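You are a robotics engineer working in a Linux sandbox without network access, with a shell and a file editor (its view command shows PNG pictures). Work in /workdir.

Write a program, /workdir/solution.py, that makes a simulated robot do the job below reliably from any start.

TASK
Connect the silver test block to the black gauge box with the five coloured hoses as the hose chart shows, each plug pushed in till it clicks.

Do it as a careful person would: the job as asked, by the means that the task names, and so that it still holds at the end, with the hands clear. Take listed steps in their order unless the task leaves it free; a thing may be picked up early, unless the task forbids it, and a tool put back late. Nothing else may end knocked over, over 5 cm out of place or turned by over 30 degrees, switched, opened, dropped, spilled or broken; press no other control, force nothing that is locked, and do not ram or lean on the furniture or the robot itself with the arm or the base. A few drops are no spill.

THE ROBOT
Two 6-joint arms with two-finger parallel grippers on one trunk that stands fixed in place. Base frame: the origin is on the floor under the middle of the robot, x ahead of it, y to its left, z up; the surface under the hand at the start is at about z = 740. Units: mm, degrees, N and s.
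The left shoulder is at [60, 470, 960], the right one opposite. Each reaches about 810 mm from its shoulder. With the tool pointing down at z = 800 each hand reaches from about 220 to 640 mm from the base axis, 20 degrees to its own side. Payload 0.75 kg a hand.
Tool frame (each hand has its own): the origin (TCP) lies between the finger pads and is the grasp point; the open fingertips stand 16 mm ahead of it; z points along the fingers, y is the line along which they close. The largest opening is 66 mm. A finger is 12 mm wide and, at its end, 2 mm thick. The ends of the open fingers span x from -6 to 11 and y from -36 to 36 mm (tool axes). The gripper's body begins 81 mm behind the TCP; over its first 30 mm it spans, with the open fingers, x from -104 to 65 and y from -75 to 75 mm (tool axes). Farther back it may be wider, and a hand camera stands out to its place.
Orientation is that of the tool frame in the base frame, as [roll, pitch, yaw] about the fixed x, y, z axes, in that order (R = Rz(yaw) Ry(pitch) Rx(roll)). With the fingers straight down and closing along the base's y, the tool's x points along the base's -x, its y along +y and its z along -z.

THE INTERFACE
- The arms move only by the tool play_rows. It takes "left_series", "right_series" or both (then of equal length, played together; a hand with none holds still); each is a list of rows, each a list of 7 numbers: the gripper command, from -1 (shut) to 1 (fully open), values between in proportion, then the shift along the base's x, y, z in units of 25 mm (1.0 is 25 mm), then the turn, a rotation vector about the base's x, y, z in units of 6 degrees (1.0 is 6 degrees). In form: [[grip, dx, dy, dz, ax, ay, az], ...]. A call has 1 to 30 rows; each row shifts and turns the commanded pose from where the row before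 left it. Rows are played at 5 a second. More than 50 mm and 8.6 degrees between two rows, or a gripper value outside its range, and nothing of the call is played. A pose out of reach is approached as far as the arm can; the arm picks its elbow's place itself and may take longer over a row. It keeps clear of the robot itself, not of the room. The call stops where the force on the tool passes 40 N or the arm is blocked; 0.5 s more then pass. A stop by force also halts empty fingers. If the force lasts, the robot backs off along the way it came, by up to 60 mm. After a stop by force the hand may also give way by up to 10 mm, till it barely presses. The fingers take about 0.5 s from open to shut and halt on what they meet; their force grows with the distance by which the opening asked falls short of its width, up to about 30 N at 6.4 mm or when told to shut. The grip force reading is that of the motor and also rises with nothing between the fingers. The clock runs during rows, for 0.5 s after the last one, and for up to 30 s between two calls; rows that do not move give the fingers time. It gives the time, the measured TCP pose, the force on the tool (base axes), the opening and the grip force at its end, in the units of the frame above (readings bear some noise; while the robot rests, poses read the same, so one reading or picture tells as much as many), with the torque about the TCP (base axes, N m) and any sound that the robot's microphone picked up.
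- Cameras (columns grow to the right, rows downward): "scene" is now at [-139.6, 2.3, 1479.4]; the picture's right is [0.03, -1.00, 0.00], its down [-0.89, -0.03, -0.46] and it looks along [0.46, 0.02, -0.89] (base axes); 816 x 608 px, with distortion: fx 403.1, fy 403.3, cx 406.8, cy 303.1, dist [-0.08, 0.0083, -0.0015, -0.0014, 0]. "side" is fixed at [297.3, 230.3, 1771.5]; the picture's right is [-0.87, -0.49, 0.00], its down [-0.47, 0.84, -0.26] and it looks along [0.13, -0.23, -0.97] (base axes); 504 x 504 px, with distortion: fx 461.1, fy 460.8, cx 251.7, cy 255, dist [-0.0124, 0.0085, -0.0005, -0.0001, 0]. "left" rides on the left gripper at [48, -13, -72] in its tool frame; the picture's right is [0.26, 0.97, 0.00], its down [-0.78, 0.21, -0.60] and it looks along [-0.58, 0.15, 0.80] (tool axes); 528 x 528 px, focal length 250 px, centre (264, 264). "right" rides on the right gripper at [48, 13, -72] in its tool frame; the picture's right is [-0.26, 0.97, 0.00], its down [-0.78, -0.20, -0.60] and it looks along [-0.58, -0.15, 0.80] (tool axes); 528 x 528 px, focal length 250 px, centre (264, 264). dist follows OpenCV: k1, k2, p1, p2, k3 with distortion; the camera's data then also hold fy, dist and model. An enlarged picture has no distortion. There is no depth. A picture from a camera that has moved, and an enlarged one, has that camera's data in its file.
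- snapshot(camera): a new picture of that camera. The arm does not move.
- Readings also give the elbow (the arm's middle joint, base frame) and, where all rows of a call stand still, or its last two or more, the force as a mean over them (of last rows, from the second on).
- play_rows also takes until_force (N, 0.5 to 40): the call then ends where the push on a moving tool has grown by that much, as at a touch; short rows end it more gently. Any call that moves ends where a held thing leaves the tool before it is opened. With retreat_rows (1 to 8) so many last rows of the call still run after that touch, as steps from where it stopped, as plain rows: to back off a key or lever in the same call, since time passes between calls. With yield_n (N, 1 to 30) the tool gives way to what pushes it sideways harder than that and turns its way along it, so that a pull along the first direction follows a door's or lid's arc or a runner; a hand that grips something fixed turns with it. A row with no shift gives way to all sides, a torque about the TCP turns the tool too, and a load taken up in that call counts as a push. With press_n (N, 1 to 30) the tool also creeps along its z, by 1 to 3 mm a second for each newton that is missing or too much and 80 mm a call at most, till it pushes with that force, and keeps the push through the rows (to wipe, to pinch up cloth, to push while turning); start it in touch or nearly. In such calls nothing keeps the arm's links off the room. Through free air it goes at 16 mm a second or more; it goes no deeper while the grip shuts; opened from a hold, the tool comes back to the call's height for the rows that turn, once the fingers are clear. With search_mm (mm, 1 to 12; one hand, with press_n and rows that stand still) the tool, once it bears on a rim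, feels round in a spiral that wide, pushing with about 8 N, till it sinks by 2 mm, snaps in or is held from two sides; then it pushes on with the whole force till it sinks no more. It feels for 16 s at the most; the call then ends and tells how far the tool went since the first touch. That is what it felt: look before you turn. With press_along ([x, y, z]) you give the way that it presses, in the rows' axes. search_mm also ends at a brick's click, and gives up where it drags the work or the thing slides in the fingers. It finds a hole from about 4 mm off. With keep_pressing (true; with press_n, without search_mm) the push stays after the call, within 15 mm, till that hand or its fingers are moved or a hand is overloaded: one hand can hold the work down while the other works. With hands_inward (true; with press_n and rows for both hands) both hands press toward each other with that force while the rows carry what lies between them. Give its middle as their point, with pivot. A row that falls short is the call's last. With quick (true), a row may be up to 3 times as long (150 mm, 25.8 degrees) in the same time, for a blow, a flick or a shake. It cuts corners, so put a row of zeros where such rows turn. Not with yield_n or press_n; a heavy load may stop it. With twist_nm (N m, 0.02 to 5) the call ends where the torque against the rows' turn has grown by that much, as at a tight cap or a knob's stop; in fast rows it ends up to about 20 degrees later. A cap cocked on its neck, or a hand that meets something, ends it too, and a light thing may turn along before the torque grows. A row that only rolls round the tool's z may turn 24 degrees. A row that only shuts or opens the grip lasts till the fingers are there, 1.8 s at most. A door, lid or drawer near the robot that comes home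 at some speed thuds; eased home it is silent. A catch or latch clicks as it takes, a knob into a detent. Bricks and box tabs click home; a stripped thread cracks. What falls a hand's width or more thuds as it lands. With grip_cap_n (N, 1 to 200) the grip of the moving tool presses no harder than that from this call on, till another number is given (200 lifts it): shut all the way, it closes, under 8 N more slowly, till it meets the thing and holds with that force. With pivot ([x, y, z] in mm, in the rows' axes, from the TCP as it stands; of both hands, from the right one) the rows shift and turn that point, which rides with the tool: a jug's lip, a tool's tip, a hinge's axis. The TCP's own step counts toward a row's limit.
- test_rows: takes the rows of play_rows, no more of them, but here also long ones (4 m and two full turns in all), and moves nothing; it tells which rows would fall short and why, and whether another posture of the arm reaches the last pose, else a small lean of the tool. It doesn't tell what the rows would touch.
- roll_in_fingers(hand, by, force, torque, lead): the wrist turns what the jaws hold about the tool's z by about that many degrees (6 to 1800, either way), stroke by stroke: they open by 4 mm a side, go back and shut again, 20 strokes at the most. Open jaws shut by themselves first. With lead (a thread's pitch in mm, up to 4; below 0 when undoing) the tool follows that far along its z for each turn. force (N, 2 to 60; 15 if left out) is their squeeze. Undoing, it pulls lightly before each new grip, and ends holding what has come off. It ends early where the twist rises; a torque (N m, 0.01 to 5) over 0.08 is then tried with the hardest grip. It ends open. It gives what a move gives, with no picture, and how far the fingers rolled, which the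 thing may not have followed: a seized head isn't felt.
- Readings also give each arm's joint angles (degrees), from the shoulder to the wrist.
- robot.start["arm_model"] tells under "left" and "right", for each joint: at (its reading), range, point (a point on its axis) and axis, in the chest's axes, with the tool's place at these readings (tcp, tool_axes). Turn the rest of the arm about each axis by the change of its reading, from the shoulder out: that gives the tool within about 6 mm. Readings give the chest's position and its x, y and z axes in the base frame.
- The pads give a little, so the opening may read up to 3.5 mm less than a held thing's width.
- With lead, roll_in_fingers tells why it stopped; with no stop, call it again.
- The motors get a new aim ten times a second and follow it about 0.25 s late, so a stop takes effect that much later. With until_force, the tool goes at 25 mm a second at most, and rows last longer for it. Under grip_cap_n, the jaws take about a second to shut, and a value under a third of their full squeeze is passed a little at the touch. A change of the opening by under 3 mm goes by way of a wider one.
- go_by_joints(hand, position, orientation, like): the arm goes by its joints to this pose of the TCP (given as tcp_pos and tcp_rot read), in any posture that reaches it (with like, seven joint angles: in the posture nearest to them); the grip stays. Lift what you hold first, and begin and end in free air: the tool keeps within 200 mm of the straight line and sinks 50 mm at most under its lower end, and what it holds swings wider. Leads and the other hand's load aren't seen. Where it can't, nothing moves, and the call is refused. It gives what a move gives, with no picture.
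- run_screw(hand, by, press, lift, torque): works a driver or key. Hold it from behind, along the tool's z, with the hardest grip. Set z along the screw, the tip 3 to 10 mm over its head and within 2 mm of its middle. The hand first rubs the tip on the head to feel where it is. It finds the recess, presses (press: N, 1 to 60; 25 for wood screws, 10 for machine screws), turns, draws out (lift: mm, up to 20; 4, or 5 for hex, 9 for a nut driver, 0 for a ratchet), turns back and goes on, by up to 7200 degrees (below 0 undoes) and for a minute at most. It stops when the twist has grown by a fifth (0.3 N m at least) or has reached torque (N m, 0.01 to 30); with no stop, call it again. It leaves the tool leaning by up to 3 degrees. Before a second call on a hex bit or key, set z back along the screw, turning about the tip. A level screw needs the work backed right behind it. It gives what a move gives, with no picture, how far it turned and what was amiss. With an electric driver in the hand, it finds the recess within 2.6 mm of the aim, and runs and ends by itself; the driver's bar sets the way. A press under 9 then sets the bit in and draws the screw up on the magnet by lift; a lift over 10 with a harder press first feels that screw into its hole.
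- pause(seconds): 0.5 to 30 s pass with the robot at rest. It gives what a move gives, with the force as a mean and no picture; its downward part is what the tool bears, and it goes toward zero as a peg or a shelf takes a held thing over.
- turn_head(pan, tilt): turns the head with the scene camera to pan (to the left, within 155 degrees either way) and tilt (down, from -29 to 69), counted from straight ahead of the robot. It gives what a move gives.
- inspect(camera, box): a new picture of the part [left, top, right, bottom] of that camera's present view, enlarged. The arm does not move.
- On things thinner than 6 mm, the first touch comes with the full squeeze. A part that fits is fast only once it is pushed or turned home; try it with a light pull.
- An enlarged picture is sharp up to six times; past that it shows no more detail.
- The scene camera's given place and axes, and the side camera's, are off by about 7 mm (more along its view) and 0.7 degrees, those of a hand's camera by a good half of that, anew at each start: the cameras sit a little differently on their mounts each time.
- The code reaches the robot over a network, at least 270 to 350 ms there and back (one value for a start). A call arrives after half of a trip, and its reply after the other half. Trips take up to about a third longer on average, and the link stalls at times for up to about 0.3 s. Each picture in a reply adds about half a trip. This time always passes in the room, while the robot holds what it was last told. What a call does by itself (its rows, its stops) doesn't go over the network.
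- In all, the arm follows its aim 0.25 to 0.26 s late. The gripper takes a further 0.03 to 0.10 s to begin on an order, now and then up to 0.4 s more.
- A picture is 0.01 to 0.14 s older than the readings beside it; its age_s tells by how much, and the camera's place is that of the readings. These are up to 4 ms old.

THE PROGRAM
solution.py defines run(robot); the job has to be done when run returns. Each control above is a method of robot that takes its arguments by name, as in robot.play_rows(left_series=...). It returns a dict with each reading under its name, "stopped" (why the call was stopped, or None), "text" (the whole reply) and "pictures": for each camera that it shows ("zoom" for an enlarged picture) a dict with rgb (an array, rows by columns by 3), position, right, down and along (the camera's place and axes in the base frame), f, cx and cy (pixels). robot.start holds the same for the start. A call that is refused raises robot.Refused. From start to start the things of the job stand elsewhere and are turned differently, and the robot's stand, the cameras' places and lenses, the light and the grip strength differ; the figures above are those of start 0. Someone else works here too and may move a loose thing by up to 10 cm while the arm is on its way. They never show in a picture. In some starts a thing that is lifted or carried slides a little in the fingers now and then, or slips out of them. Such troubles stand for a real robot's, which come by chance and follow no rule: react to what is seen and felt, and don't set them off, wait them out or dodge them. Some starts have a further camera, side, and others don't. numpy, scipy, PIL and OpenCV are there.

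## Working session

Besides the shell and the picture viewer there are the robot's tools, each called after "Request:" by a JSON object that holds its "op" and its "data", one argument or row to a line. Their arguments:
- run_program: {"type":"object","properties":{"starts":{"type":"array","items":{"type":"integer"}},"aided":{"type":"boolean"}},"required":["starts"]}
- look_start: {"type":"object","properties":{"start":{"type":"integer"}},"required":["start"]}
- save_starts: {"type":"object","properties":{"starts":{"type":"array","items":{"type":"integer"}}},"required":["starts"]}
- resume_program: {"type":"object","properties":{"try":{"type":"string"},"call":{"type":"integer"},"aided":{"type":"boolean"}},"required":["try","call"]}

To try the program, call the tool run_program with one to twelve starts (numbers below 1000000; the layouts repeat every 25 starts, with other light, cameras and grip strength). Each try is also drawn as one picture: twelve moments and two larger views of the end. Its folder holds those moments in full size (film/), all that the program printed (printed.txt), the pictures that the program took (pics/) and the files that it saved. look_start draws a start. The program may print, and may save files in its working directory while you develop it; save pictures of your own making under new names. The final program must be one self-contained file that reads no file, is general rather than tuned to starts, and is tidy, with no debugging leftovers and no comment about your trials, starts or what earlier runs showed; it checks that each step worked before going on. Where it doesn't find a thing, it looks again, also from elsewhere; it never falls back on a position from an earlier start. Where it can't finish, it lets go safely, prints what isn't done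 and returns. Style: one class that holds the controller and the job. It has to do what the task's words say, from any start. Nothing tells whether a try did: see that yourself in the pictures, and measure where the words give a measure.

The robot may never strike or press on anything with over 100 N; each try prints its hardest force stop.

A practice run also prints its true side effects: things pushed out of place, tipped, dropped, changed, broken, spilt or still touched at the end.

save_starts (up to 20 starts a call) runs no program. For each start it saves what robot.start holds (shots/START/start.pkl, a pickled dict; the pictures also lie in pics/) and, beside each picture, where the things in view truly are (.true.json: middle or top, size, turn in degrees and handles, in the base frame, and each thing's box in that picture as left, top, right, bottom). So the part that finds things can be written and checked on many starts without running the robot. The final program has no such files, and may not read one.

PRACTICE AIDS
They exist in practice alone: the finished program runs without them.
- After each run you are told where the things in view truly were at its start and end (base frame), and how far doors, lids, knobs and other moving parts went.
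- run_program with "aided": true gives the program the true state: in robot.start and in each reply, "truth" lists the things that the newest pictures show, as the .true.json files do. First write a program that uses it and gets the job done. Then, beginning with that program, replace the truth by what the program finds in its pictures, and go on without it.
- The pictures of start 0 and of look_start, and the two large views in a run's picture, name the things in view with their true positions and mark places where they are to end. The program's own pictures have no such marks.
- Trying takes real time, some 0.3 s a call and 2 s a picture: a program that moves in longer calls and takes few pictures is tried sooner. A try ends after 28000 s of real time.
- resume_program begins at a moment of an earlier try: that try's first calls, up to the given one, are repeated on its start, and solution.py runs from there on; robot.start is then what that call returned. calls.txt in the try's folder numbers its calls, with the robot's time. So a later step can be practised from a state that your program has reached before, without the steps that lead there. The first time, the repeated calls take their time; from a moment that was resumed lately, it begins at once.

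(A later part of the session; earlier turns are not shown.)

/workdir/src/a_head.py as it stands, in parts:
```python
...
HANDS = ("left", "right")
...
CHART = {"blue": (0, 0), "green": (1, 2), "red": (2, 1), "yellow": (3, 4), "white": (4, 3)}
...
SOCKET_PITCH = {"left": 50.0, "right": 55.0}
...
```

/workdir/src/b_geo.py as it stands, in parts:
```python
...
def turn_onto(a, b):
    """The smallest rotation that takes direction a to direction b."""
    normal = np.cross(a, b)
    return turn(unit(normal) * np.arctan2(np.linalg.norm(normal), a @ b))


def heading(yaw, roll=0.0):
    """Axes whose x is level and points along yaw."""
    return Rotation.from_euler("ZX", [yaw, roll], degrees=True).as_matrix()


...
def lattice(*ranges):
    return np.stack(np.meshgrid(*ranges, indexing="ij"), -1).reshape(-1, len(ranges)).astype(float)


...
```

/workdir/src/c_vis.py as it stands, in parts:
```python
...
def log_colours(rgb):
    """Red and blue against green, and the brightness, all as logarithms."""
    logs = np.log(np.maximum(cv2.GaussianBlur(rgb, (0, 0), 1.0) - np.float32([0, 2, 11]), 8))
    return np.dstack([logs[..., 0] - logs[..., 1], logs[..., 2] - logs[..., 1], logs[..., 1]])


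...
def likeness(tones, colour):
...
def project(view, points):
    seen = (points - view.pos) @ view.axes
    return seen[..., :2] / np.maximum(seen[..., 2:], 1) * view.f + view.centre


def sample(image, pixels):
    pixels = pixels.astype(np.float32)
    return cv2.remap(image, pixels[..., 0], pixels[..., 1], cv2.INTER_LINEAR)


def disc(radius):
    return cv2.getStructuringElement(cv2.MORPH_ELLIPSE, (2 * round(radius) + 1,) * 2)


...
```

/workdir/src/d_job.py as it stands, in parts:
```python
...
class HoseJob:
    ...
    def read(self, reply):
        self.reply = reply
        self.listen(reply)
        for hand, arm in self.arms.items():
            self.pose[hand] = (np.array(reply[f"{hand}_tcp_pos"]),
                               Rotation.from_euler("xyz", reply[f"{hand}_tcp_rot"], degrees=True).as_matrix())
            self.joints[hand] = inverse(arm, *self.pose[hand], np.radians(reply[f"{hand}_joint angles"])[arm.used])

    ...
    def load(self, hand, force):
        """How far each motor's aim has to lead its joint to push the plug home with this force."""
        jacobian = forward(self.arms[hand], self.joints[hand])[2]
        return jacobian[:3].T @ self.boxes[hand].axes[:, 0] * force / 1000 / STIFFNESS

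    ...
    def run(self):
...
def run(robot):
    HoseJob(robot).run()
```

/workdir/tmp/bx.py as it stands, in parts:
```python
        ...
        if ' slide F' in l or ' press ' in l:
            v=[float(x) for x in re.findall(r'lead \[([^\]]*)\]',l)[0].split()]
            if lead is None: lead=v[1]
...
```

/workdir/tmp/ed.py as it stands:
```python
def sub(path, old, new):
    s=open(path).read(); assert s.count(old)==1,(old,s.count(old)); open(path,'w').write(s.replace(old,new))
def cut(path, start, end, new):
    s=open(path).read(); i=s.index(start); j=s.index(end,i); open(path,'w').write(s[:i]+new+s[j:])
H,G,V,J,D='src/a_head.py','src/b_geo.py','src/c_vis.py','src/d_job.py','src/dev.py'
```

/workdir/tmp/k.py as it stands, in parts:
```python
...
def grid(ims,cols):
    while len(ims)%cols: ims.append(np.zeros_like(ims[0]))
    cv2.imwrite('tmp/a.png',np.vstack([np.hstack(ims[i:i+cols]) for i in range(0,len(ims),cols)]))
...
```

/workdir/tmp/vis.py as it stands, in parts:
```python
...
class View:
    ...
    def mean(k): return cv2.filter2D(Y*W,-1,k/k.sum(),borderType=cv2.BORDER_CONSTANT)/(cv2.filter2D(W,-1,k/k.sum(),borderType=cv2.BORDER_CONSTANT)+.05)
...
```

Request:
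{"op": "run_program", "data": {
  "starts": [12,13,14,15,16,17,18,20,21,22,23,24],
  "aided": true
}}

```text
start 12: the program ran to its end; ended at 23 s after 14 calls; force stops 0; side effects: none; picture: runs/028_start12/film.png
truly, at the start (base frame, mm): blue test hose middle [363.0, 116.0, 743.0]; blue test plug middle [366.0, 390.0, 749.0], turned 0.0 degrees; blue test plug middle [361.0, -158.0, 749.0], turned 1.0 degrees; green test hose middle [242.0, 124.0, 743.0]; green test plug middle [244.0, 398.0, 749.0], turned 150.0 degrees; green test plug middle [239.0, -150.0, 749.0], turned 0.0 degrees; red test hose middle [259.0, 20.0, 743.0]; red test plug middle [264.0, 294.0, 749.0], turned 3.0 degrees; red test plug middle [254.0, -254.0, 749.0], turned 0.0 degrees; yellow test hose middle [402.0, 92.0, 743.0]; yellow test plug middle [407.0, 366.0, 749.0], turned 0.0 degrees; yellow test plug middle [398.0, -182.0, 749.0], turned 5.0 degrees; white test hose middle [295.0, 121.0, 743.0]; white test plug middle [310.0, 395.0, 749.0], turned 147.0 degrees; white test plug middle [280.0, -152.0, 749.0], turned -2.0 degrees; silver test block middle [554.0, 289.0, 773.0], turned -82.0 degrees
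truly, at the end (base frame, mm): blue test hose middle [363.0, 116.0, 743.0]; blue test plug middle [366.0, 390.0, 749.0], turned 0.0 degrees; blue test plug middle [361.0, -158.0, 749.0], turned 1.0 degrees; green test hose middle [242.0, 124.0, 743.0]; green test plug middle [244.0, 398.0, 749.0], turned 150.0 degrees; green test plug middle [239.0, -150.0, 749.0], turned 0.0 degrees; red test hose middle [259.0, 20.0, 743.0]; red test plug middle [264.0, 294.0, 749.0], turned 3.0 degrees; red test plug middle [254.0, -254.0, 749.0], turned 0.0 degrees; yellow test hose middle [402.0, 92.0, 743.0]; yellow test plug middle [407.0, 366.0, 749.0], turned 0.0 degrees; yellow test plug middle [398.0, -182.0, 749.0], turned 5.0 degrees; white test hose middle [295.0, 121.0, 743.0]; white test plug middle [310.0, 395.0, 749.0], turned 147.0 degrees; white test plug middle [280.0, -152.0, 749.0], turned -2.0 degrees; silver test block middle [554.0, 289.0, 773.0], turned -82.0 degrees

start 13: the program ran to its end; ended at 22 s after 14 calls; force stops 0; side effects: none; picture: runs/028_start13/film.png
truly, at the start (base frame, mm): blue test hose middle [368.0, 28.0, 743.0]; blue test plug middle [370.0, 302.0, 749.0], turned 0.0 degrees; blue test plug middle [367.0, -246.0, 749.0], turned 2.0 degrees; green test hose middle [243.0, 19.0, 743.0]; green test plug middle [242.0, 293.0, 749.0], turned 171.0 degrees; green test plug middle [245.0, -255.0, 749.0], turned 1.0 degrees; red test hose middle [314.0, -34.0, 743.0]; red test plug middle [305.0, 240.0, 749.0], turned 6.0 degrees; red test plug middle [324.0, -307.0, 749.0], turned 3.0 degrees; yellow test hose middle [425.0, 18.0, 743.0]; yellow test plug middle [432.0, 292.0, 749.0], turned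 -1.0 degrees; yellow test plug middle [417.0, -256.0, 749.0], turned 4.0 degrees; white test hose middle [293.0, 48.0, 743.0]; white test plug middle [281.0, 321.0, 749.0], turned 155.0 degrees; white test plug middle [304.0, -226.0, 749.0], turned 3.0 degrees; black gauge box middle [524.0, -159.0, 776.0], turned -103.0 degrees
truly, at the end (base frame, mm): blue test hose middle [368.0, 28.0, 743.0]; blue test plug middle [370.0, 302.0, 749.0], turned 0.0 degrees; blue test plug middle [367.0, -246.0, 749.0], turned 2.0 degrees; green test hose middle [243.0, 19.0, 743.0]; green test plug middle [242.0, 293.0, 749.0], turned 171.0 degrees; green test plug middle [245.0, -255.0, 749.0], turned 1.0 degrees; red test hose middle [314.0, -34.0, 743.0]; red test plug middle [305.0, 240.0, 749.0], turned 6.0 degrees; red test plug middle [324.0, -307.0, 749.0], turned 3.0 degrees; yellow test hose middle [425.0, 18.0, 743.0]; yellow test plug middle [432.0, 292.0, 749.0], turned -1.0 degrees; yellow test plug middle [417.0, -256.0, 749.0], turned 4.0 degrees; white test hose middle [293.0, 48.0, 743.0]; white test plug middle [281.0, 321.0, 749.0], turned 155.0 degrees; white test plug middle [304.0, -226.0, 749.0], turned 3.0 degrees; silver test block middle [523.0, 179.0, 773.0], turned -80.0 degrees

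start 14: the program ran to its end; ended at 21 s after 14 calls; force stops 0; side effects: none; picture: runs/028_start14/film.png
truly, at the start (base frame, mm): blue test hose middle [344.0, 41.0, 743.0]; blue test plug middle [375.0, 311.0, 749.0], turned 2.0 degrees; blue test plug middle [367.0, -228.0, 749.0], turned -166.0 degrees; green test hose middle [227.0, 31.0, 743.0]; green test plug middle [247.0, 303.0, 749.0], turned 179.0 degrees; green test plug middle [225.0, -243.0, 749.0], turned 3.0 degrees; red test hose middle [272.0, -28.0, 745.0]; red test plug middle [188.0, 227.0, 748.0], turned -133.0 degrees; red test plug middle [304.0, -299.0, 747.0], turned 6.0 degrees; yellow test hose middle [416.0, 34.0, 743.0]; yellow test plug middle [418.0, 308.0, 749.0], turned 0.0 degrees; yellow test plug middle [414.0, -240.0, 749.0], turned 8.0 degrees; white test hose middle [369.0, -49.0, 745.0]; white test plug middle [335.0, 223.0, 748.0], turned -2.0 degrees; white test plug middle [403.0, -320.0, 748.0], turned -176.0 degrees; black gauge box middle [512.0, -126.0, 776.0], turned -94.0 degrees
truly, at the end (base frame, mm): blue test hose middle [344.0, 41.0, 743.0]; blue test plug middle [375.0, 311.0, 749.0], turned 2.0 degrees; blue test plug middle [367.0, -228.0, 749.0], turned -166.0 degrees; green test hose middle [227.0, 31.0, 743.0]; green test plug middle [247.0, 303.0, 749.0], turned 179.0 degrees; green test plug middle [225.0, -243.0, 749.0], turned 3.0 degrees; red test hose middle [272.0, -28.0, 745.0]; red test plug middle [188.0, 227.0, 748.0], turned -133.0 degrees; red test plug middle [304.0, -299.0, 747.0], turned 6.0 degrees; yellow test hose middle [416.0, 34.0, 743.0]; yellow test plug middle [418.0, 308.0, 749.0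], turned 0.0 degrees; yellow test plug middle [414.0, -240.0, 749.0], turned 8.0 degrees; white test hose middle [369.0, -49.0, 745.0]; white test plug middle [335.0, 223.0, 748.0], turned -2.0 degrees; white test plug middle [403.0, -320.0, 748.0], turned -176.0 degrees; silver test block middle [539.0, 188.0, 773.0], turned -73.0 degrees

start 15: the program ran to its end; ended at 21 s after 14 calls; force stops 0; side effects: none; picture: runs/028_start15/film.png
truly, at the start (base frame, mm): blue test hose middle [374.0, -4.0, 743.0]; blue test plug middle [380.0, 270.0, 749.0], turned 0.0 degrees; blue test plug middle [368.0, -278.0, 749.0], turned 1.0 degrees; green test hose middle [231.0, -68.0, 743.0]; green test plug middle [227.0, 206.0, 749.0], turned 171.0 degrees; green test plug middle [234.0, -342.0, 749.0], turned 2.0 degrees; red test hose middle [338.0, -48.0, 743.0]; red test plug middle [343.0, 226.0, 749.0], turned 4.0 degrees; red test plug middle [333.0, -322.0, 749.0], turned 0.0 degrees; yellow test hose middle [408.0, -83.0, 743.0]; yellow test plug middle [411.0, 191.0, 749.0], turned 0.0 degrees; yellow test plug middle [405.0, -357.0, 749.0], turned 5.0 degrees; white test hose middle [282.0, -107.0, 743.0]; white test plug middle [293.0, 167.0, 749.0], turned 168.0 degrees; white test plug middle [270.0, -381.0, 749.0], turned -2.0 degrees; silver test block middle [482.0, 121.0, 773.0], turned -87.0 degrees
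truly, at the end (base frame, mm): blue test hose middle [374.0, -4.0, 743.0]; blue test plug middle [380.0, 270.0, 749.0], turned 0.0 degrees; blue test plug middle [368.0, -278.0, 749.0], turned 1.0 degrees; green test hose middle [231.0, -68.0, 743.0]; green test plug middle [227.0, 206.0, 749.0], turned 171.0 degrees; green test plug middle [234.0, -342.0, 749.0], turned 2.0 degrees; red test hose middle [338.0, -48.0, 743.0]; red test plug middle [343.0, 226.0, 749.0], turned 4.0 degrees; red test plug middle [333.0, -322.0, 749.0], turned 0.0 degrees; yellow test hose middle [408.0, -83.0, 743.0]; yellow test plug middle [411.0, 191.0, 749.0], turned 0.0 degrees; yellow test plug middle [405.0, -357.0, 749.0], turned 5.0 degrees; white test hose middle [282.0, -107.0, 743.0]; white test plug middle [293.0, 167.0, 749.0], turned 168.0 degrees; white test plug middle [270.0, -381.0, 749.0], turned -2.0 degrees; silver test block middle [482.0, 121.0, 773.0], turned -87.0 degrees

start 16: the program ran to its end; ended at 23 s after 14 calls; force stops 0; side effects: none; picture: runs/028_start16/film.png
truly, at the start (base frame, mm): blue test hose middle [374.0, 67.0, 743.0]; blue test plug middle [382.0, 341.0, 749.0], turned -1.0 degrees; blue test plug middle [366.0, -207.0, 749.0], turned 0.0 degrees; green test hose middle [289.0, -10.0, 748.0]; green test plug middle [275.0, 260.0, 747.0], turned -164.0 degrees; green test plug middle [256.0, -282.0, 747.0], turned -10.0 degrees; red test hose middle [320.0, 46.0, 743.0]; red test plug middle [317.0, 320.0, 749.0], turned 169.0 degrees; red test plug middle [322.0, -228.0, 749.0], turned 1.0 degrees; yellow test hose middle [417.0, 8.0, 743.0]; yellow test plug middle [413.0, 282.0, 749.0],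 turned 1.0 degrees; yellow test plug middle [420.0, -266.0, 749.0], turned 7.0 degrees; white test hose middle [284.0, 64.0, 745.0]; white test plug middle [230.0, 329.0, 747.0], turned -173.0 degrees; white test plug middle [286.0, -202.0, 747.0], turned -17.0 degrees; black gauge box middle [507.0, -74.0, 776.0], turned -96.0 degrees
truly, at the end (base frame, mm): blue test hose middle [374.0, 67.0, 743.0]; blue test plug middle [382.0, 341.0, 749.0], turned -1.0 degrees; blue test plug middle [366.0, -207.0, 749.0], turned 0.0 degrees; green test hose middle [289.0, -10.0, 748.0]; green test plug middle [275.0, 260.0, 747.0], turned -164.0 degrees; green test plug middle [256.0, -282.0, 747.0], turned -10.0 degrees; red test hose middle [320.0, 46.0, 743.0]; red test plug middle [317.0, 320.0, 749.0], turned 169.0 degrees; red test plug middle [322.0, -228.0, 749.0], turned 1.0 degrees; yellow test hose middle [417.0, 8.0, 743.0]; yellow test plug middle [413.0, 282.0, 749.0], turned 1.0 degrees; yellow test plug middle [420.0, -266.0, 749.0], turned 7.0 degrees; white test hose middle [284.0, 64.0, 745.0]; white test plug middle [230.0, 329.0, 747.0], turned -173.0 degrees; white test plug middle [286.0, -202.0, 747.0], turned -17.0 degrees; black gauge box middle [507.0, -74.0, 776.0], turned -96.0 degrees

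start 17: the program ran to its end; ended at 22 s after 14 calls; force stops 0; side effects: none; picture: runs/028_start17/film.png
truly, at the start (base frame, mm): blue test hose middle [373.0, 87.0, 743.0]; blue test plug middle [370.0, 361.0, 749.0], turned -178.0 degrees; blue test plug middle [373.0, -187.0, 749.0], turned 1.0 degrees; green test hose middle [229.0, 93.0, 743.0]; green test plug middle [237.0, 367.0, 749.0], turned 169.0 degrees; green test plug middle [222.0, -181.0, 749.0], turned -1.0 degrees; red test hose middle [354.0, 17.0, 746.0]; red test plug middle [399.0, 282.0, 748.0], turned 158.0 degrees; red test plug middle [375.0, -255.0, 747.0], turned 8.0 degrees; yellow test hose middle [428.0, 74.0, 743.0]; yellow test plug middle [427.0, 348.0, 749.0], turned 1.0 degrees; yellow test plug middle [427.0, -200.0, 749.0], turned 6.0 degrees; white test hose middle [301.0, 92.0, 744.0]; white test plug middle [313.0, 366.0, 747.0], turned 179.0 degrees; white test plug middle [297.0, -182.0, 747.0], turned -1.0 degrees; black gauge box middle [568.0, -81.0, 776.0], turned -85.0 degrees
truly, at the end (base frame, mm): blue test hose middle [373.0, 87.0, 743.0]; blue test plug middle [370.0, 361.0, 749.0], turned -178.0 degrees; blue test plug middle [373.0, -187.0, 749.0], turned 1.0 degrees; green test hose middle [229.0, 93.0, 743.0]; green test plug middle [237.0, 367.0, 749.0], turned 169.0 degrees; green test plug middle [222.0, -181.0, 749.0], turned -1.0 degrees; red test hose middle [354.0, 17.0, 746.0]; red test plug middle [399.0, 282.0, 748.0], turned 158.0 degrees; red test plug middle [375.0, -255.0, 747.0], turned 8.0 degrees; yellow test hose middle [428.0, 74.0, 743.0]; yellow test plug middle [427.0, 348.0, 749.0], turned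 1.0 degrees; yellow test plug middle [427.0, -200.0, 749.0], turned 6.0 degrees; white test hose middle [301.0, 92.0, 744.0]; white test plug middle [313.0, 366.0, 747.0], turned 179.0 degrees; white test plug middle [297.0, -182.0, 747.0], turned -1.0 degrees; black gauge box middle [568.0, -81.0, 776.0], turned -85.0 degrees

start 18: the program ran to its end; ended at 22 s after 14 calls; force stops 0; side effects: none; picture: runs/028_start18/film.png
truly, at the start (base frame, mm): blue test hose middle [420.0, -67.0, 743.0]; blue test plug middle [426.0, 207.0, 749.0], turned 0.0 degrees; blue test plug middle [415.0, -341.0, 749.0], turned 1.0 degrees; green test hose middle [282.0, -202.0, 744.0]; green test plug middle [280.0, 71.0, 747.0], turned -179.0 degrees; green test plug middle [292.0, -472.0, 748.0], turned 15.0 degrees; red test hose middle [376.0, -136.0, 743.0]; red test plug middle [392.0, 137.0, 749.0], turned 2.0 degrees; red test plug middle [361.0, -410.0, 749.0], turned -3.0 degrees; yellow test hose middle [485.0, -81.0, 743.0]; yellow test plug middle [497.0, 193.0, 749.0], turned -2.0 degrees; yellow test plug middle [473.0, -355.0, 749.0], turned 3.0 degrees; white test hose middle [315.0, -144.0, 746.0]; white test plug middle [343.0, 127.0, 747.0], turned -1.0 degrees; white test plug middle [264.0, -412.0, 751.0], turned 169.0 degrees; black gauge box middle [589.0, -225.0, 776.0], turned -100.0 degrees
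truly, at the end (base frame, mm): blue test hose middle [420.0, -67.0, 743.0]; blue test plug middle [426.0, 207.0, 749.0], turned 0.0 degrees; blue test plug middle [415.0, -341.0, 749.0], turned 1.0 degrees; green test hose middle [282.0, -202.0, 744.0]; green test plug middle [280.0, 71.0, 747.0], turned -179.0 degrees; green test plug middle [292.0, -472.0, 748.0], turned 15.0 degrees; red test hose middle [376.0, -136.0, 743.0]; red test plug middle [392.0, 137.0, 749.0], turned 2.0 degrees; red test plug middle [361.0, -410.0, 749.0], turned -3.0 degrees; yellow test hose middle [485.0, -81.0, 743.0]; yellow test plug middle [497.0, 193.0, 749.0], turned -2.0 degrees; yellow test plug middle [473.0, -355.0, 749.0], turned 3.0 degrees; white test hose middle [315.0, -144.0, 746.0]; white test plug middle [343.0, 127.0, 747.0], turned -1.0 degrees; white test plug middle [264.0, -412.0, 751.0], turned 169.0 degrees; silver test block middle [642.0, 82.0, 773.0], turned -93.0 degrees

start 20: the program ran to its end; ended at 22 s after 14 calls; force stops 0; side effects: none; picture: runs/028_start20/film.png
truly, at the start (base frame, mm): blue test hose middle [415.0, 59.0, 743.0]; blue test plug middle [421.0, 333.0, 749.0], turned 0.0 degrees; blue test plug middle [410.0, -215.0, 749.0], turned 1.0 degrees; green test hose middle [296.0, 5.0, 743.0]; green test plug middle [281.0, 279.0, 749.0], turned 174.0 degrees; green test plug middle [312.0, -268.0, 749.0], turned 4.0 degrees; red test hose middle [373.0, 94.0, 743.0]; red test plug middle [378.0, 368.0, 749.0], turned 4.0 degrees; red test plug middle [368.0, -180.0, 749.0], turned 0.0 degrees; yellow test hose middle [476.0, 9.0, 743.0]; yellow test plug middle [466.0, 283.0, 749.0], turned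 3.0 degrees; yellow test plug middle [486.0, -265.0, 749.0], turned 8.0 degrees; white test hose middle [322.0, 79.0, 743.0]; white test plug middle [327.0, 353.0, 749.0], turned 170.0 degrees; white test plug middle [317.0, -195.0, 749.0], turned 0.0 degrees; blue check valve middle [360.0, -327.0, 755.0], turned 90.0 degrees
truly, at the end (base frame, mm): blue test hose middle [415.0, 59.0, 743.0]; blue test plug middle [421.0, 333.0, 749.0], turned 0.0 degrees; blue test plug middle [410.0, -215.0, 749.0], turned 1.0 degrees; green test hose middle [296.0, 5.0, 743.0]; green test plug middle [281.0, 279.0, 749.0], turned 174.0 degrees; green test plug middle [312.0, -268.0, 749.0], turned 4.0 degrees; red test hose middle [373.0, 94.0, 743.0]; red test plug middle [378.0, 368.0, 749.0], turned 4.0 degrees; red test plug middle [368.0, -180.0, 749.0], turned 0.0 degrees; yellow test hose middle [476.0, 9.0, 743.0]; yellow test plug middle [466.0, 283.0, 749.0], turned 3.0 degrees; yellow test plug middle [486.0, -265.0, 749.0], turned 8.0 degrees; white test hose middle [322.0, 79.0, 743.0]; white test plug middle [327.0, 353.0, 749.0], turned 170.0 degrees; white test plug middle [317.0, -195.0, 749.0], turned 0.0 degrees; black gauge box middle [629.0, -81.0, 776.0], turned -91.0 degrees

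start 21: the program ran to its end; ended at 23 s after 14 calls; force stops 0; side effects: none; picture: runs/028_start21/film.png
truly, at the start (base frame, mm): blue test hose middle [417.0, -64.0, 743.0]; blue test plug middle [417.0, 210.0, 749.0], turned 180.0 degrees; blue test plug middle [420.0, -338.0, 749.0], turned -12.0 degrees; green test hose middle [291.0, -158.0, 743.0]; green test plug middle [316.0, 115.0, 749.0], turned 145.0 degrees; green test plug middle [265.0, -431.0, 749.0], turned -4.0 degrees; red test hose middle [354.0, -138.0, 743.0]; red test plug middle [376.0, 135.0, 749.0], turned -1.0 degrees; red test plug middle [332.0, -411.0, 749.0], turned -4.0 degrees; yellow test hose middle [445.0, -142.0, 743.0]; yellow test plug middle [488.0, 129.0, 749.0], turned -9.0 degrees; yellow test plug middle [400.0, -412.0, 749.0], turned 170.0 degrees; white test hose middle [329.0, -62.0, 743.0]; white test plug middle [337.0, 212.0, 749.0], turned 149.0 degrees; white test plug middle [321.0, -336.0, 749.0], turned -1.0 degrees; silver test block middle [590.0, 93.0, 773.0], turned -83.0 degrees
truly, at the end (base frame, mm): blue test hose middle [417.0, -64.0, 743.0]; blue test plug middle [417.0, 210.0, 749.0], turned 180.0 degrees; blue test plug middle [420.0, -338.0, 749.0], turned -12.0 degrees; green test hose middle [291.0, -158.0, 743.0]; green test plug middle [316.0, 115.0, 749.0], turned 145.0 degrees; green test plug middle [265.0, -431.0, 749.0], turned -4.0 degrees; red test hose middle [354.0, -138.0, 743.0]; red test plug middle [376.0, 135.0, 749.0], turned -1.0 degrees; red test plug middle [332.0, -411.0, 749.0], turned -4.0 degrees; yellow test hose middle [445.0, -142.0, 743.0]; yellow test plug middle [488.0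, 129.0, 749.0], turned -9.0 degrees; yellow test plug middle [400.0, -412.0, 749.0], turned 170.0 degrees; white test hose middle [329.0, -62.0, 743.0]; white test plug middle [337.0, 212.0, 749.0], turned 149.0 degrees; white test plug middle [321.0, -336.0, 749.0], turned -1.0 degrees; silver test block middle [590.0, 93.0, 773.0], turned -83.0 degrees

start 22: the program ran to its end; ended at 22 s after 14 calls; force stops 0; side effects: none; picture: runs/028_start22/film.png
truly, at the start (base frame, mm): blue test hose middle [367.0, 42.0, 747.0]; blue test plug middle [374.0, 313.0, 747.0], turned 172.0 degrees; blue test plug middle [404.0, -227.0, 748.0], turned 9.0 degrees; green test hose middle [237.0, -115.0, 743.0]; green test plug middle [244.0, 159.0, 749.0], turned 169.0 degrees; green test plug middle [230.0, -389.0, 749.0], turned -1.0 degrees; red test hose middle [389.0, 13.0, 746.0]; red test plug middle [329.0, 277.0, 747.0], turned 3.0 degrees; red test plug middle [457.0, -250.0, 748.0], turned -173.0 degrees; yellow test hose middle [380.0, -16.0, 745.0]; yellow test plug middle [385.0, 258.0, 747.0], turned 0.0 degrees; yellow test plug middle [383.0, -290.0, 748.0], turned -176.0 degrees; white test hose middle [262.0, -5.0, 743.0]; white test plug middle [274.0, 268.0, 749.0], turned 168.0 degrees; white test plug middle [250.0, -279.0, 749.0], turned -2.0 degrees; black gauge box middle [559.0, -139.0, 776.0], turned -90.0 degrees
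truly, at the end (base frame, mm): blue test hose middle [367.0, 42.0, 747.0]; blue test plug middle [374.0, 313.0, 747.0], turned 172.0 degrees; blue test plug middle [404.0, -227.0, 748.0], turned 9.0 degrees; green test hose middle [237.0, -115.0, 743.0]; green test plug middle [244.0, 159.0, 749.0], turned 169.0 degrees; green test plug middle [230.0, -389.0, 749.0], turned -1.0 degrees; red test hose middle [389.0, 13.0, 746.0]; red test plug middle [329.0, 277.0, 747.0], turned 3.0 degrees; red test plug middle [457.0, -250.0, 748.0], turned -173.0 degrees; yellow test hose middle [380.0, -16.0, 745.0]; yellow test plug middle [385.0, 258.0, 747.0], turned 0.0 degrees; yellow test plug middle [383.0, -290.0, 748.0], turned -176.0 degrees; white test hose middle [262.0, -5.0, 743.0]; white test plug middle [274.0, 268.0, 749.0], turned 168.0 degrees; white test plug middle [250.0, -279.0, 749.0], turned -2.0 degrees; silver test block middle [567.0, 175.0, 773.0], turned -103.0 degrees

start 23: the program ran to its end; ended at 23 s after 14 calls; force stops 0; side effects: none; picture: runs/028_start23/film.png
truly, at the start (base frame, mm): blue test hose middle [423.0, -66.0, 743.0]; blue test plug middle [425.0, 208.0, 749.0], turned 0.0 degrees; blue test plug middle [422.0, -340.0, 749.0], turned 2.0 degrees; green test hose middle [336.0, -162.0, 743.0]; green test plug middle [356.0, 111.0, 749.0], turned 166.0 degrees; green test plug middle [316.0, -435.0, 749.0], turned -3.0 degrees; red test hose middle [384.0, -75.0, 743.0]; red test plug middle [386.0, 199.0, 749.0], turned 4.0 degrees; red test plug middle [382.0, -349.0, 749.0], turned 0.0 degrees; yellow test hose middle [483.0, -93.0, 743.0]; yellow test plug middle [492.0, 180.0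, 749.0], turned -1.0 degrees; yellow test plug middle [474.0, -367.0, 749.0], turned 4.0 degrees; white test hose middle [273.0, -119.0, 743.0]; white test plug middle [270.0, 155.0, 749.0], turned 171.0 degrees; white test plug middle [277.0, -393.0, 749.0], turned 2.0 degrees; silver test block middle [572.0, 69.0, 773.0], turned -84.0 degrees
truly, at the end (base frame, mm): blue test hose middle [423.0, -66.0, 743.0]; blue test plug middle [425.0, 208.0, 749.0], turned 0.0 degrees; blue test plug middle [422.0, -340.0, 749.0], turned 2.0 degrees; green test hose middle [336.0, -162.0, 743.0]; green test plug middle [356.0, 111.0, 749.0], turned 166.0 degrees; green test plug middle [316.0, -435.0, 749.0], turned -3.0 degrees; red test hose middle [384.0, -75.0, 743.0]; red test plug middle [386.0, 199.0, 749.0], turned 4.0 degrees; red test plug middle [382.0, -349.0, 749.0], turned 0.0 degrees; yellow test hose middle [483.0, -93.0, 743.0]; yellow test plug middle [492.0, 180.0, 749.0], turned -1.0 degrees; yellow test plug middle [474.0, -367.0, 749.0], turned 4.0 degrees; white test hose middle [273.0, -119.0, 743.0]; white test plug middle [270.0, 155.0, 749.0], turned 171.0 degrees; white test plug middle [277.0, -393.0, 749.0], turned 2.0 degrees; silver test block middle [572.0, 69.0, 773.0], turned -84.0 degrees

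start 24: the program ran to its end; ended at 22 s after 14 calls; force stops 0; side effects: none; picture: runs/028_start24/film.png
truly, at the start (base frame, mm): blue test hose middle [461.0, 67.0, 744.0]; blue test plug middle [467.0, 341.0, 748.0], turned -178.0 degrees; blue test plug middle [441.0, -206.0, 747.0], turned -4.0 degrees; green test hose middle [245.0, 102.0, 743.0]; green test plug middle [247.0, 376.0, 749.0], turned 170.0 degrees; green test plug middle [244.0, -172.0, 749.0], turned 1.0 degrees; red test hose middle [293.0, 59.0, 743.0]; red test plug middle [304.0, 333.0, 749.0], turned 2.0 degrees; red test plug middle [282.0, -215.0, 749.0], turned -2.0 degrees; yellow test hose middle [442.0, 101.0, 745.0]; yellow test plug middle [389.0, 368.0, 747.0], turned 3.0 degrees; yellow test plug middle [492.0, -166.0, 748.0], turned -177.0 degrees; white test hose middle [332.0, 155.0, 743.0]; white test plug middle [366.0, 427.0, 749.0], turned 145.0 degrees; white test plug middle [297.0, -117.0, 749.0], turned -6.0 degrees; black gauge box middle [564.0, -36.0, 776.0], turned -92.0 degrees
truly, at the end (base frame, mm): blue test hose middle [461.0, 67.0, 744.0]; blue test plug middle [467.0, 341.0, 748.0], turned -178.0 degrees; blue test plug middle [441.0, -206.0, 747.0], turned -4.0 degrees; green test hose middle [245.0, 102.0, 743.0]; green test plug middle [247.0, 376.0, 749.0], turned 170.0 degrees; green test plug middle [244.0, -172.0, 749.0], turned 1.0 degrees; red test hose middle [293.0, 59.0, 743.0]; red test plug middle [304.0, 333.0, 749.0], turned 2.0 degrees; red test plug middle [282.0, -215.0, 749.0], turned -2.0 degrees; yellow test hose middle [442.0, 101.0, 745.0]; yellow test plug middle [389.0, 368.0, 747.0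], turned 3.0 degrees; yellow test plug middle [492.0, -166.0, 748.0], turned -177.0 degrees; white test hose middle [332.0, 155.0, 743.0]; white test plug middle [366.0, 427.0, 749.0], turned 145.0 degrees; white test plug middle [297.0, -117.0, 749.0], turned -6.0 degrees; silver test block middle [566.0, 286.0, 773.0], turned -94.0 degrees
```

```bash
cd /workdir && cat > tmp/r1.py <<'E'
exec(open('tmp/k.py').read())
def rows(pat='028_start*'):
    out=[]
    for d in sorted(glob.glob('runs/'+pat)):
        for k,(h,rgb,clear,pos,axes,f,centre,mat,pose,bp,ba) in enumerate(pickle.load(open(d+'/rows.pkl','rb'))):
            rgb=rgb.astype('float32')
            out.append(SimpleNamespace(run=d[5:],k=k//2,hand=h,pose=pose,box=SimpleNamespace(pos=bp,axes=ba),view=SimpleNamespace(rgb=rgb,tones=log_colours(rgb)-mat,clear=clear.astype('float32'),pos=pos,axes=axes,f=f,centre=centre)))
    return out
if __name__=='__main__':
    R=rows(); ims=[]
    for r in R[:4]+R[20:24]:
        im=r.view.rgb.astype('uint8')[:,:,::-1].copy()
        P=r.box.pos+np.outer(np.arange(-2,3),r.box.axes[:,1])*SOCKET_PITCH[r.hand]
        for u in project(r.view,(P-r.pose[0])@r.pose[1]): cv2.circle(im,tuple(int(x) for x in u),3,(255,0,255),-1)
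        ims.append(cv2.resize(im,(400,400),interpolation=cv2.INTER_AREA))
    grid(ims,4)
E
python3 tmp/r1.py
```

```text
(no output)
```

View /workdir/tmp/a.png

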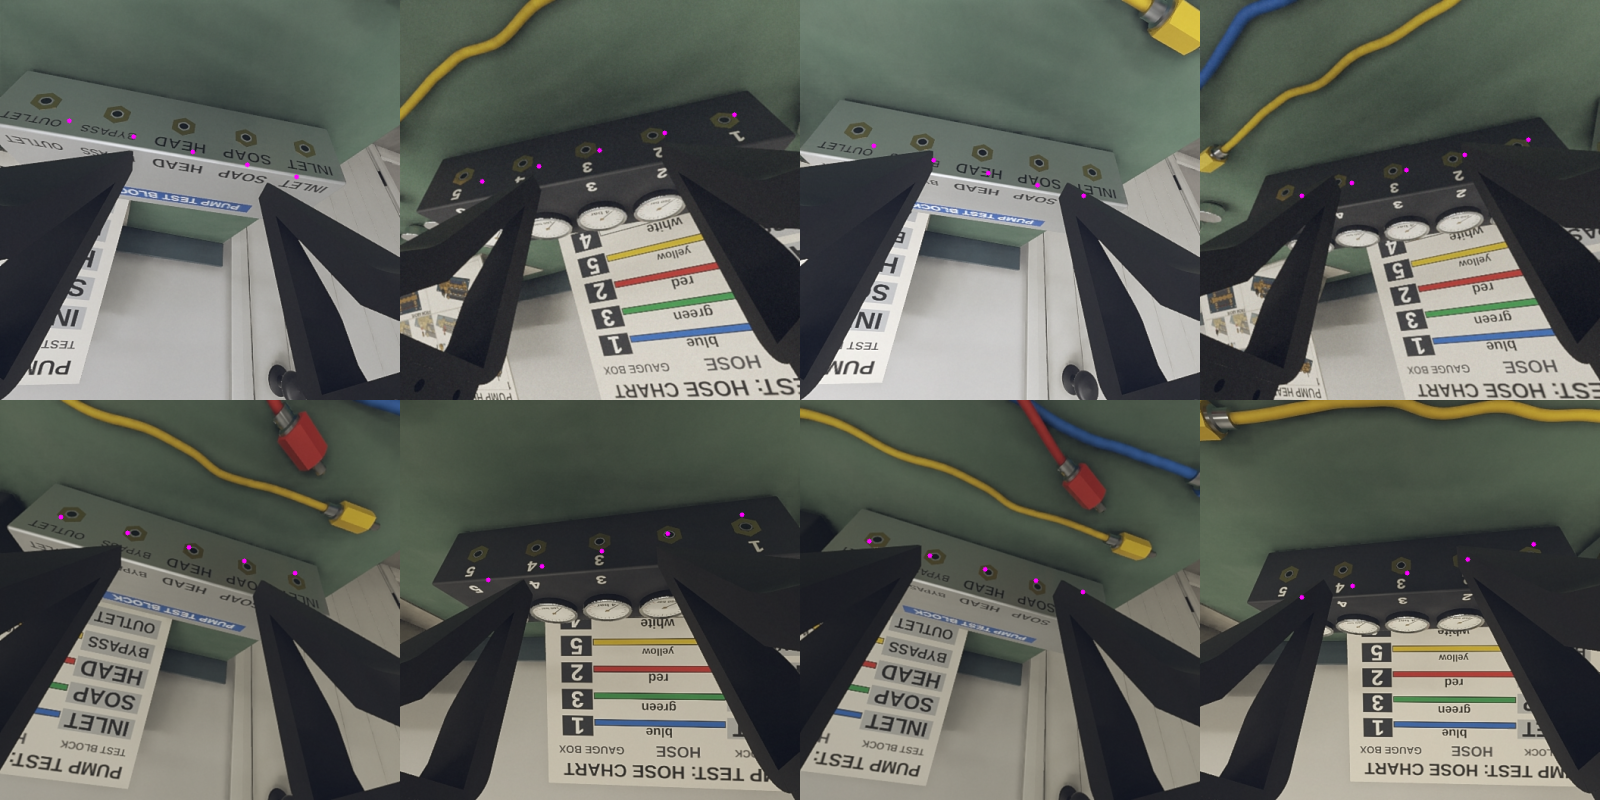

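```bash
cd /workdir && python3 - <<'E'
exec(open('tmp/ed.py').read())
open(V,'a').write('''def find_row(view, pitch, pos, axes):
    """Middle and direction of a row of five sockets that is known to within some cm and degrees; or None."""
    radius = 8 * view.f / np.linalg.norm(pos - view.pos)
    brass = np.clip(likeness(view.tones, "brass"), -0.2, 0.8)
    blobs = cv2.GaussianBlur(brass, (0, 0), 0.6 * radius) - cv2.GaussianBlur(brass, (0, 0), 1.4 * radius)
    blobs = np.tanh(blobs / 0.2) * view.clear
    best = np.zeros(5)
    for step, reach in ((4.0, 11), (1.5, 4), (0.5, 4)):
        places = best[:3] + step * lattice(*[range(-reach, reach + 1)] * 3)
        choices = []
        for angles in best[3:] + 0.6 * step * lattice(*[range(-4, 5)] * 2):
            row = np.outer(pitch * np.arange(-2, 3), axes @ heading(*angles)[:, 1])
            scores = sample(blobs, project(view, pos + places[:, None] + row)).mean(1)
            scores -= 0.02 * (np.sum(places ** 2, 1) / 30 ** 2 + np.sum(angles ** 2) / 6 ** 2)
            choices.append((scores.max(), *places[scores.argmax()], *angles))
        score, *best = max(choices)
        best = np.array(best)
    note("row", score, best)  #dbg
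    return (pos + best[:3], axes @ heading(*best[3:])[:, 1]) if score > 0.3 else None


''')
E
tail -c 1500 src/c_vis.py | head -5; cat > tmp/r2.py <<'E'
exec(open('tmp/r1.py').read().split("if __name__")[0])
import re
L=[]
def note(*a): L.append(a)
R=rows(); ims=[]
for r in R:
    pos,axes=r.pose; t=time.time()
    m,d=find_row(r.view,SOCKET_PITCH[r.hand],(r.box.pos-pos)@axes,axes.T@r.box.axes)
    true=turn_onto(axes@d,r.box.axes[:,1])@axes
    off=pos+true@m-r.box.pos
    # offsets seen in 027
    seen=[]; cur=None; box=None
    for l in open(f'runs/027_{r.run[4:]}/dbg.txt'):
        w=l.split()
        if len(w)>2 and w[1]=='box' and w[2]==r.hand: v=[float(x) for x in re.findall(r'[-\d.]+',l.split(r.hand)[1])]; box=v[:3]
        if '====' in l: col=w[3]
        if len(w)>2 and w[1]=='socket': sh=w[2]
        if len(w)>2 and w[1]=='at' and sh==r.hand: cur=np.array([float(x) for x in re.findall(r'\[([^\]]*)\]',l)[0].split()])
        if 'RESULT' in l and w[3]==r.hand:
            s=np.r_[box[:2],776]+heading(box[2])[:,1]*SOCKET_PITCH[r.hand]*(2-CHART[col][HANDS.index(r.hand)])
            seen.append((cur-s-off)@r.box.axes)
    seen=np.array(seen)
    print(r.run[9:],r.k,r.hand[0],'%.2f'%L[-1][1],L[-1][2][3:].round(0),'off',(off@r.box.axes).round(0),'resid lo',seen.min(0).round(0),'hi',seen.max(0).round(0),'%.1fs'%(time.time()-t)) if r.k==0 else None
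    if r.k==0:
        im=r.view.rgb.astype('uint8')[:,:,::-1].copy()
        for u in project(r.view,m+np.outer(np.arange(-2,3),d)*SOCKET_PITCH[r.hand]): cv2.circle(im,tuple(int(x) for x in u),3,(255,0,255),-1)
        ims.append(cv2.resize(im[60:290],(400,174),interpolation=cv2.INTER_AREA))
grid(ims,4)
E
python3 tmp/r2.py
```

```text
ape[:0:-1]))
        scores = edges[direction, row, column].mean(1)
        starts.append((scores.max(), places[scores.argmax()], turned))
    starts.sort(key=lambda start: -start[0])
    return max((fit_plug(view, colour, *start[1:]) for start in starts[:6]), key=lambda found: found.quality)
12 0 l 0.78 [ 4. -1.] off [-20.  -8.  -4.] resid lo [ 2. -4.  1.] hi [ 5. -2.  3.] 0.2s
12 0 r 0.88 [-2.  2.] off [-8. -9.  6.] resid lo [-9. -3. -6.] hi [-0. -2. -6.] 0.3s
13 0 l 0.77 [-4.  3.] off [ -8. -18.   8.] resid lo [-1.  4. -8.] hi [ 3.  6. -6.] 0.3s
13 0 r 0.84 [-1.  0.] off [-5. -8.  3.] resid lo [ 2. -2. -4.] hi [ 4. -1. -4.] 0.3s
14 0 l 0.79 [2. 0.] off [-4.  7.  3.] resid lo [ 0.  1. -5.] hi [ 2.  2. -4.] 0.2s
14 0 r 0.91 [ 1. -1.] off [-1.  6.  3.] resid lo [-1.  1. -5.] hi [ 0.  2. -3.] 0.2s
15 0 l 0.84 [ 1. -2.] off [-4. -3.  3.] resid lo [ 4. -1. -3.] hi [ 5.  0. -2.] 0.3s
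15 0 r 0.84 [ 4. -1.] off [1. 9. 5.] resid lo [-1. -5. -4.] hi [ 2. -4. -4.] 0.2s
16 0 l 0.71 [-1.  2.] off [12. 18.  2.] resid lo [-3.  2. -2.] hi [-1.  5. -1.] 0.3s
16 0 r 0.86 [ 2. -1.] off [ 3. 24.  1.] resid lo [-9.  3.  0.] hi [-5.  4.  1.] 0.3s
17 0 l 0.77 [-2.  2.] off [ 1. -0.  2.] resid lo [ 1.  1. -4.] hi [ 3.  1. -1.] 0.2s
17 0 r 0.84 [-6.  5.] off [-6. -6. -4.] resid lo [ 3. -2.  4.] hi [10.  2. 11.] 0.2s
18 0 l 0.73 [-2.  2.] off [  4. -13.  -2.] resid lo [ 0. -6. -3.] hi [ 3. -0. -0.] 0.2s
18 0 r 0.82 [-2.  3.] off [ -0. -23.   0.] resid lo [ 6.  0. -3.] hi [ 8.  2. -1.] 0.2s
20 0 l 0.77 [-3. -1.] off [-13. -37. -44.] resid lo [40. 27. 42.] hi [43. 29. 46.] 0.2s
20 0 r 0.83 [-1.  1.] off [ 26. -14.  -2.] resid lo [-2. -5.  4.] hi [ 2. -2.  9.] 0.2s
21 0 l 0.79 [1. 0.] off [-6. 10.  4.] resid lo [ 1.  3. -5.] hi [ 4.  4. -4.] 0.2s
21 0 r 0.82 [ 2. -2.] off [-3. 17. -2.] resid lo [-8.  5.  2.] hi [-3.  7.  2.] 0.2s
22 0 l 0.76 [ 2. -3.] off [-9. 10.  1.] resid lo [-6. -3. -1.] hi [-4. -0.  2.] 0.2s
22 0 r 0.83 [ 4. -3.] off [-2. 11. -2.] resid lo [-5.  5.  1.] hi [-1.  6.  4.] 0.2s
23 0 l 0.78 [ 5. -2.] off [-10. -13.   3.] resid lo [ 1.  4. -4.] hi [ 4.  5. -2.] 0.2s
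23 0 r 0.88 [1. 1.] off [-2.  0.  6.] resid lo [-0. -3. -6.] hi [ 4. -2. -4.] 0.2s
24 0 l 0.82 [0. 0.] off [-4. -7.  6.] resid lo [-1. -1. -6.] hi [ 1.  1. -5.] 0.2s
24 0 r 0.89 [-1.  0.] off [  3. -11.  -5.] resid lo [-2.  5.  3.] hi [-1.  5.  4.] 0.2s
```

View /workdir/tmp/a.png

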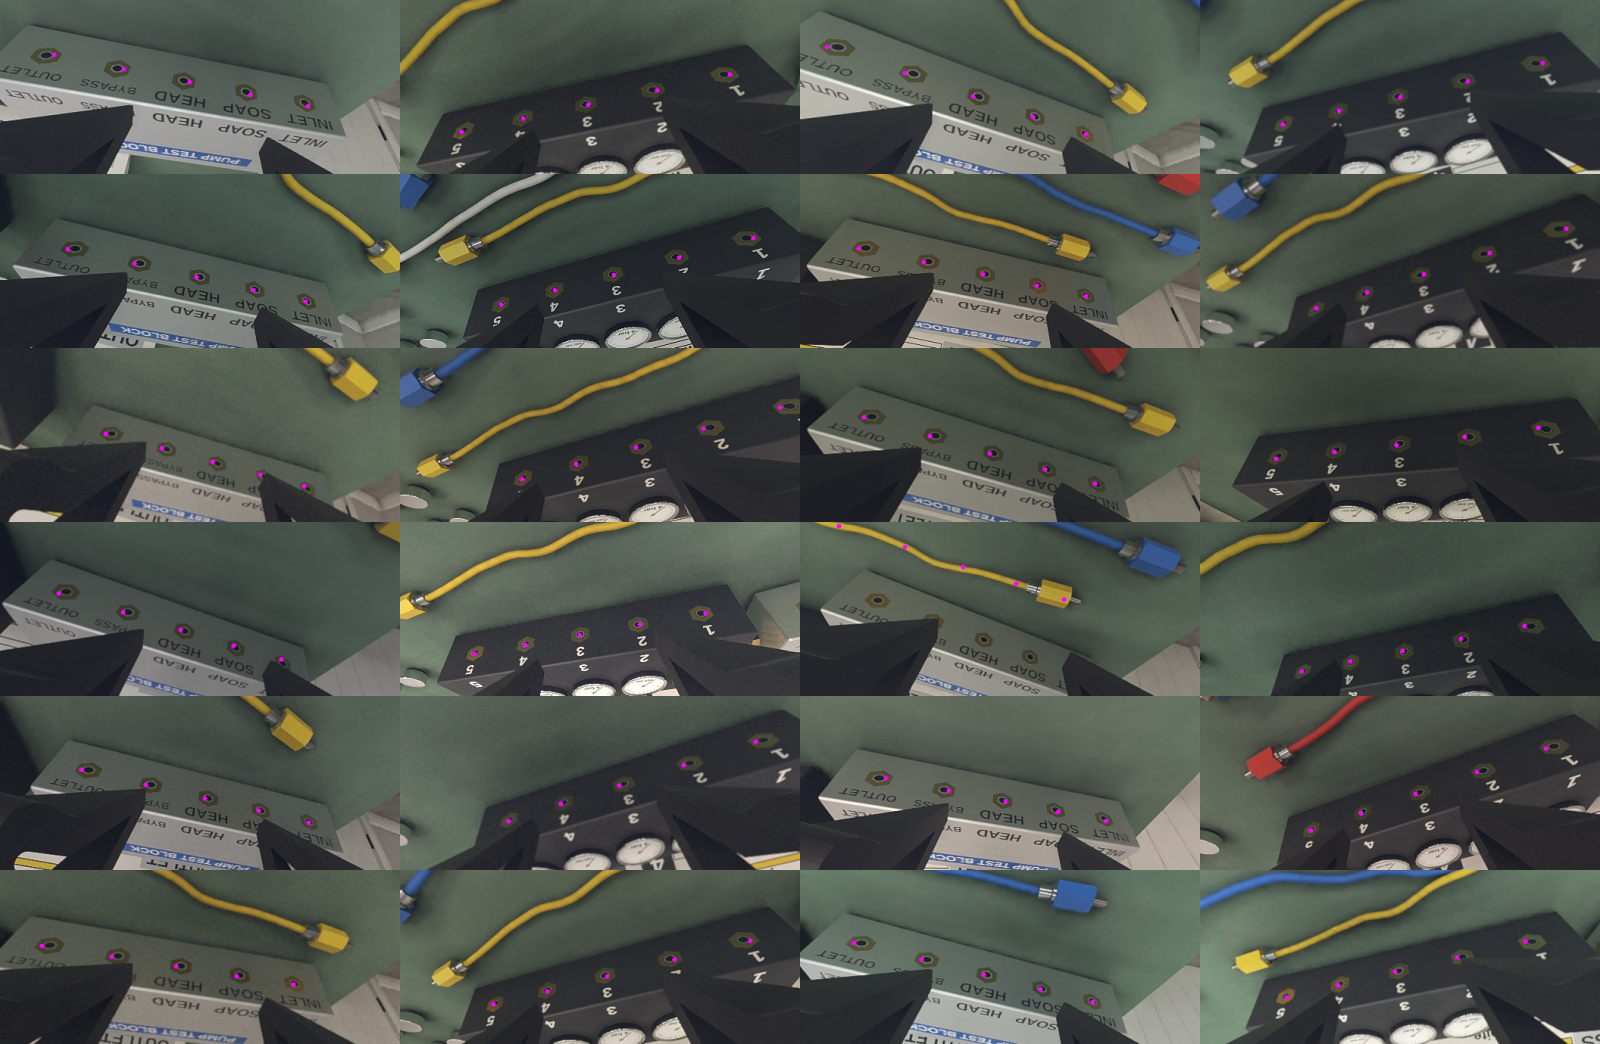

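```bash
cd /workdir && python3 - <<'E'
exec(open('tmp/ed.py').read())
s=open(V).read(); i=s.index('def find_row'); s=s[:i].rstrip('\n')+'\n\n\n'+'''def find_row(view, pitch, pos, axes):
    """Middle and direction of a row of five sockets that is known to within some cm and degrees; or None."""
    radius = 8 * view.f / np.linalg.norm(pos - view.pos)
    brass = cv2.morphologyEx(np.clip(likeness(view.tones, "brass"), -0.2, 0.8), cv2.MORPH_CLOSE, disc(0.8 * radius))
    blobs = cv2.GaussianBlur(brass, (0, 0), 0.6 * radius) - cv2.GaussianBlur(brass, (0, 0), 1.4 * radius)
    blobs = np.tanh(np.maximum(blobs, 0) / 0.3) * view.clear
    marks, weights = pitch * np.arange(-2, 2.1, 0.5), np.resize([1 / 5, -1 / 4], 9)
    best = np.zeros(5)
    for step, reach in ((4.0, 11), (1.5, 4), (0.5, 4)):
        places = best[:3] + step * lattice(*[range(-reach, reach + 1)] * 3)
        choices = []
        for angles in best[3:] + 0.6 * step * lattice(*[range(-4, 5)] * 2):
            row = np.outer(marks, axes @ heading(*angles)[:, 1])
            scores = sample(blobs, project(view, pos + places[:, None] + row)) @ weights
            scores -= 0.02 * (np.sum(places ** 2, 1) / 30 ** 2 + np.sum(angles ** 2) / 6 ** 2)
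            choices.append((scores.max(), *places[scores.argmax()], *angles))
        score, best = max(choices)[0], np.array(max(choices)[1:])
    note("row", score, best)  #dbg
    return (pos + best[:3], axes @ heading(*best[3:])[:, 1]) if score > 0.3 else None


'''
open(V,'w').write(s)
E
python3 tmp/r2.py
```

```text
12 0 l 0.88 [ 4. -2.] off [-20. -11.  -4.] resid lo [ 2. -2.  1.] hi [5. 0. 3.] 0.5s
12 0 r 0.92 [-2.  2.] off [ -6. -11.   2.] resid lo [-11.  -0.  -2.] hi [-3.  1. -2.] 0.5s
13 0 l 0.86 [-4.  3.] off [ -4. -14.   3.] resid lo [-5.  0. -3.] hi [-1.  2. -1.] 0.5s
13 0 r 0.91 [-0.  0.] off [ -3. -11.   0.] resid lo [ 0.  1. -1.] hi [ 2.  2. -1.] 0.5s
14 0 l 0.89 [1. 0.] off [-2. 11. -0.] resid lo [-2. -2. -2.] hi [ 0. -1. -1.] 0.5s
14 0 r 0.93 [ 1. -1.] off [1. 6. 0.] resid lo [-2.  2. -2.] hi [-1.  2. -1.] 0.5s
15 0 l 0.89 [ 1. -1.] off [-1. -3. -1.] resid lo [ 1. -1.  1.] hi [2. 0. 3.] 0.5s
15 0 r 0.89 [ 4. -1.] off [4. 6. 2.] resid lo [-3. -3. -1.] hi [-0. -2. -1.] 0.5s
16 0 l 0.75 [-1.  2.] off [14. 21. -1.] resid lo [-5. -1.  1.] hi [-3.  2.  2.] 0.5s
16 0 r 0.90 [ 1. -1.] off [ 1. 27.  3.] resid lo [-7. -0. -2.] hi [-3.  1. -1.] 0.5s
17 0 l 0.87 [-2.  2.] off [ 3.  3. -1.] resid lo [-0. -2. -1.] hi [ 2. -2.  2.] 0.5s
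17 0 r 0.89 [-6.  6.] off [-8. -4. -3.] resid lo [ 5. -4.  3.] hi [12.  0.  9.] 0.5s
18 0 l 0.84 [-2.  3.] off [  5. -11.  -3.] resid lo [-2. -8. -2.] hi [ 1. -2.  1.] 0.5s
18 0 r 0.90 [-3.  2.] off [  3. -22.  -4.] resid lo [ 3. -1.  1.] hi [5. 1. 3.] 0.5s
20 0 l 0.59 [-6.  3.] off [28. -2. -5.] resid lo [-2. -8.  3.] hi [ 2. -6.  7.] 0.5s
20 0 r 0.88 [0. 2.] off [ 23. -16.   0.] resid lo [ 1. -3.  1.] hi [ 5. -1.  6.] 0.5s
21 0 l 0.87 [1. 0.] off [-4. 13.  1.] resid lo [-1. -1. -1.] hi [ 1.  1. -0.] 0.5s
21 0 r 0.89 [ 2. -2.] off [-6. 19.  2.] resid lo [-5.  2. -2.] hi [ 0.  4. -1.] 0.5s
22 0 l 0.88 [ 2. -3.] off [-11.   6.   2.] resid lo [-5.  1. -2.] hi [-2.  4.  1.] 0.5s
22 0 r 0.91 [ 3. -3.] off [-5. 14.  1.] resid lo [-2.  3. -1.] hi [1. 4. 1.] 0.5s
23 0 l 0.86 [ 4. -2.] off [-7. -8. -0.] resid lo [-1. -1.  0.] hi [2. 1. 2.] 0.5s
23 0 r 0.93 [1. 0.] off [ 1. -1.  1.] resid lo [-3. -1. -1.] hi [ 1. -1.  1.] 0.5s
24 0 l 0.90 [0. 0.] off [-1. -6.  3.] resid lo [-3. -3. -2.] hi [-2. -1. -2.] 0.5s
24 0 r 0.91 [-1.  0.] off [ 1. -8. -3.] resid lo [0. 2. 1.] hi [1. 2. 2.] 0.5s
```

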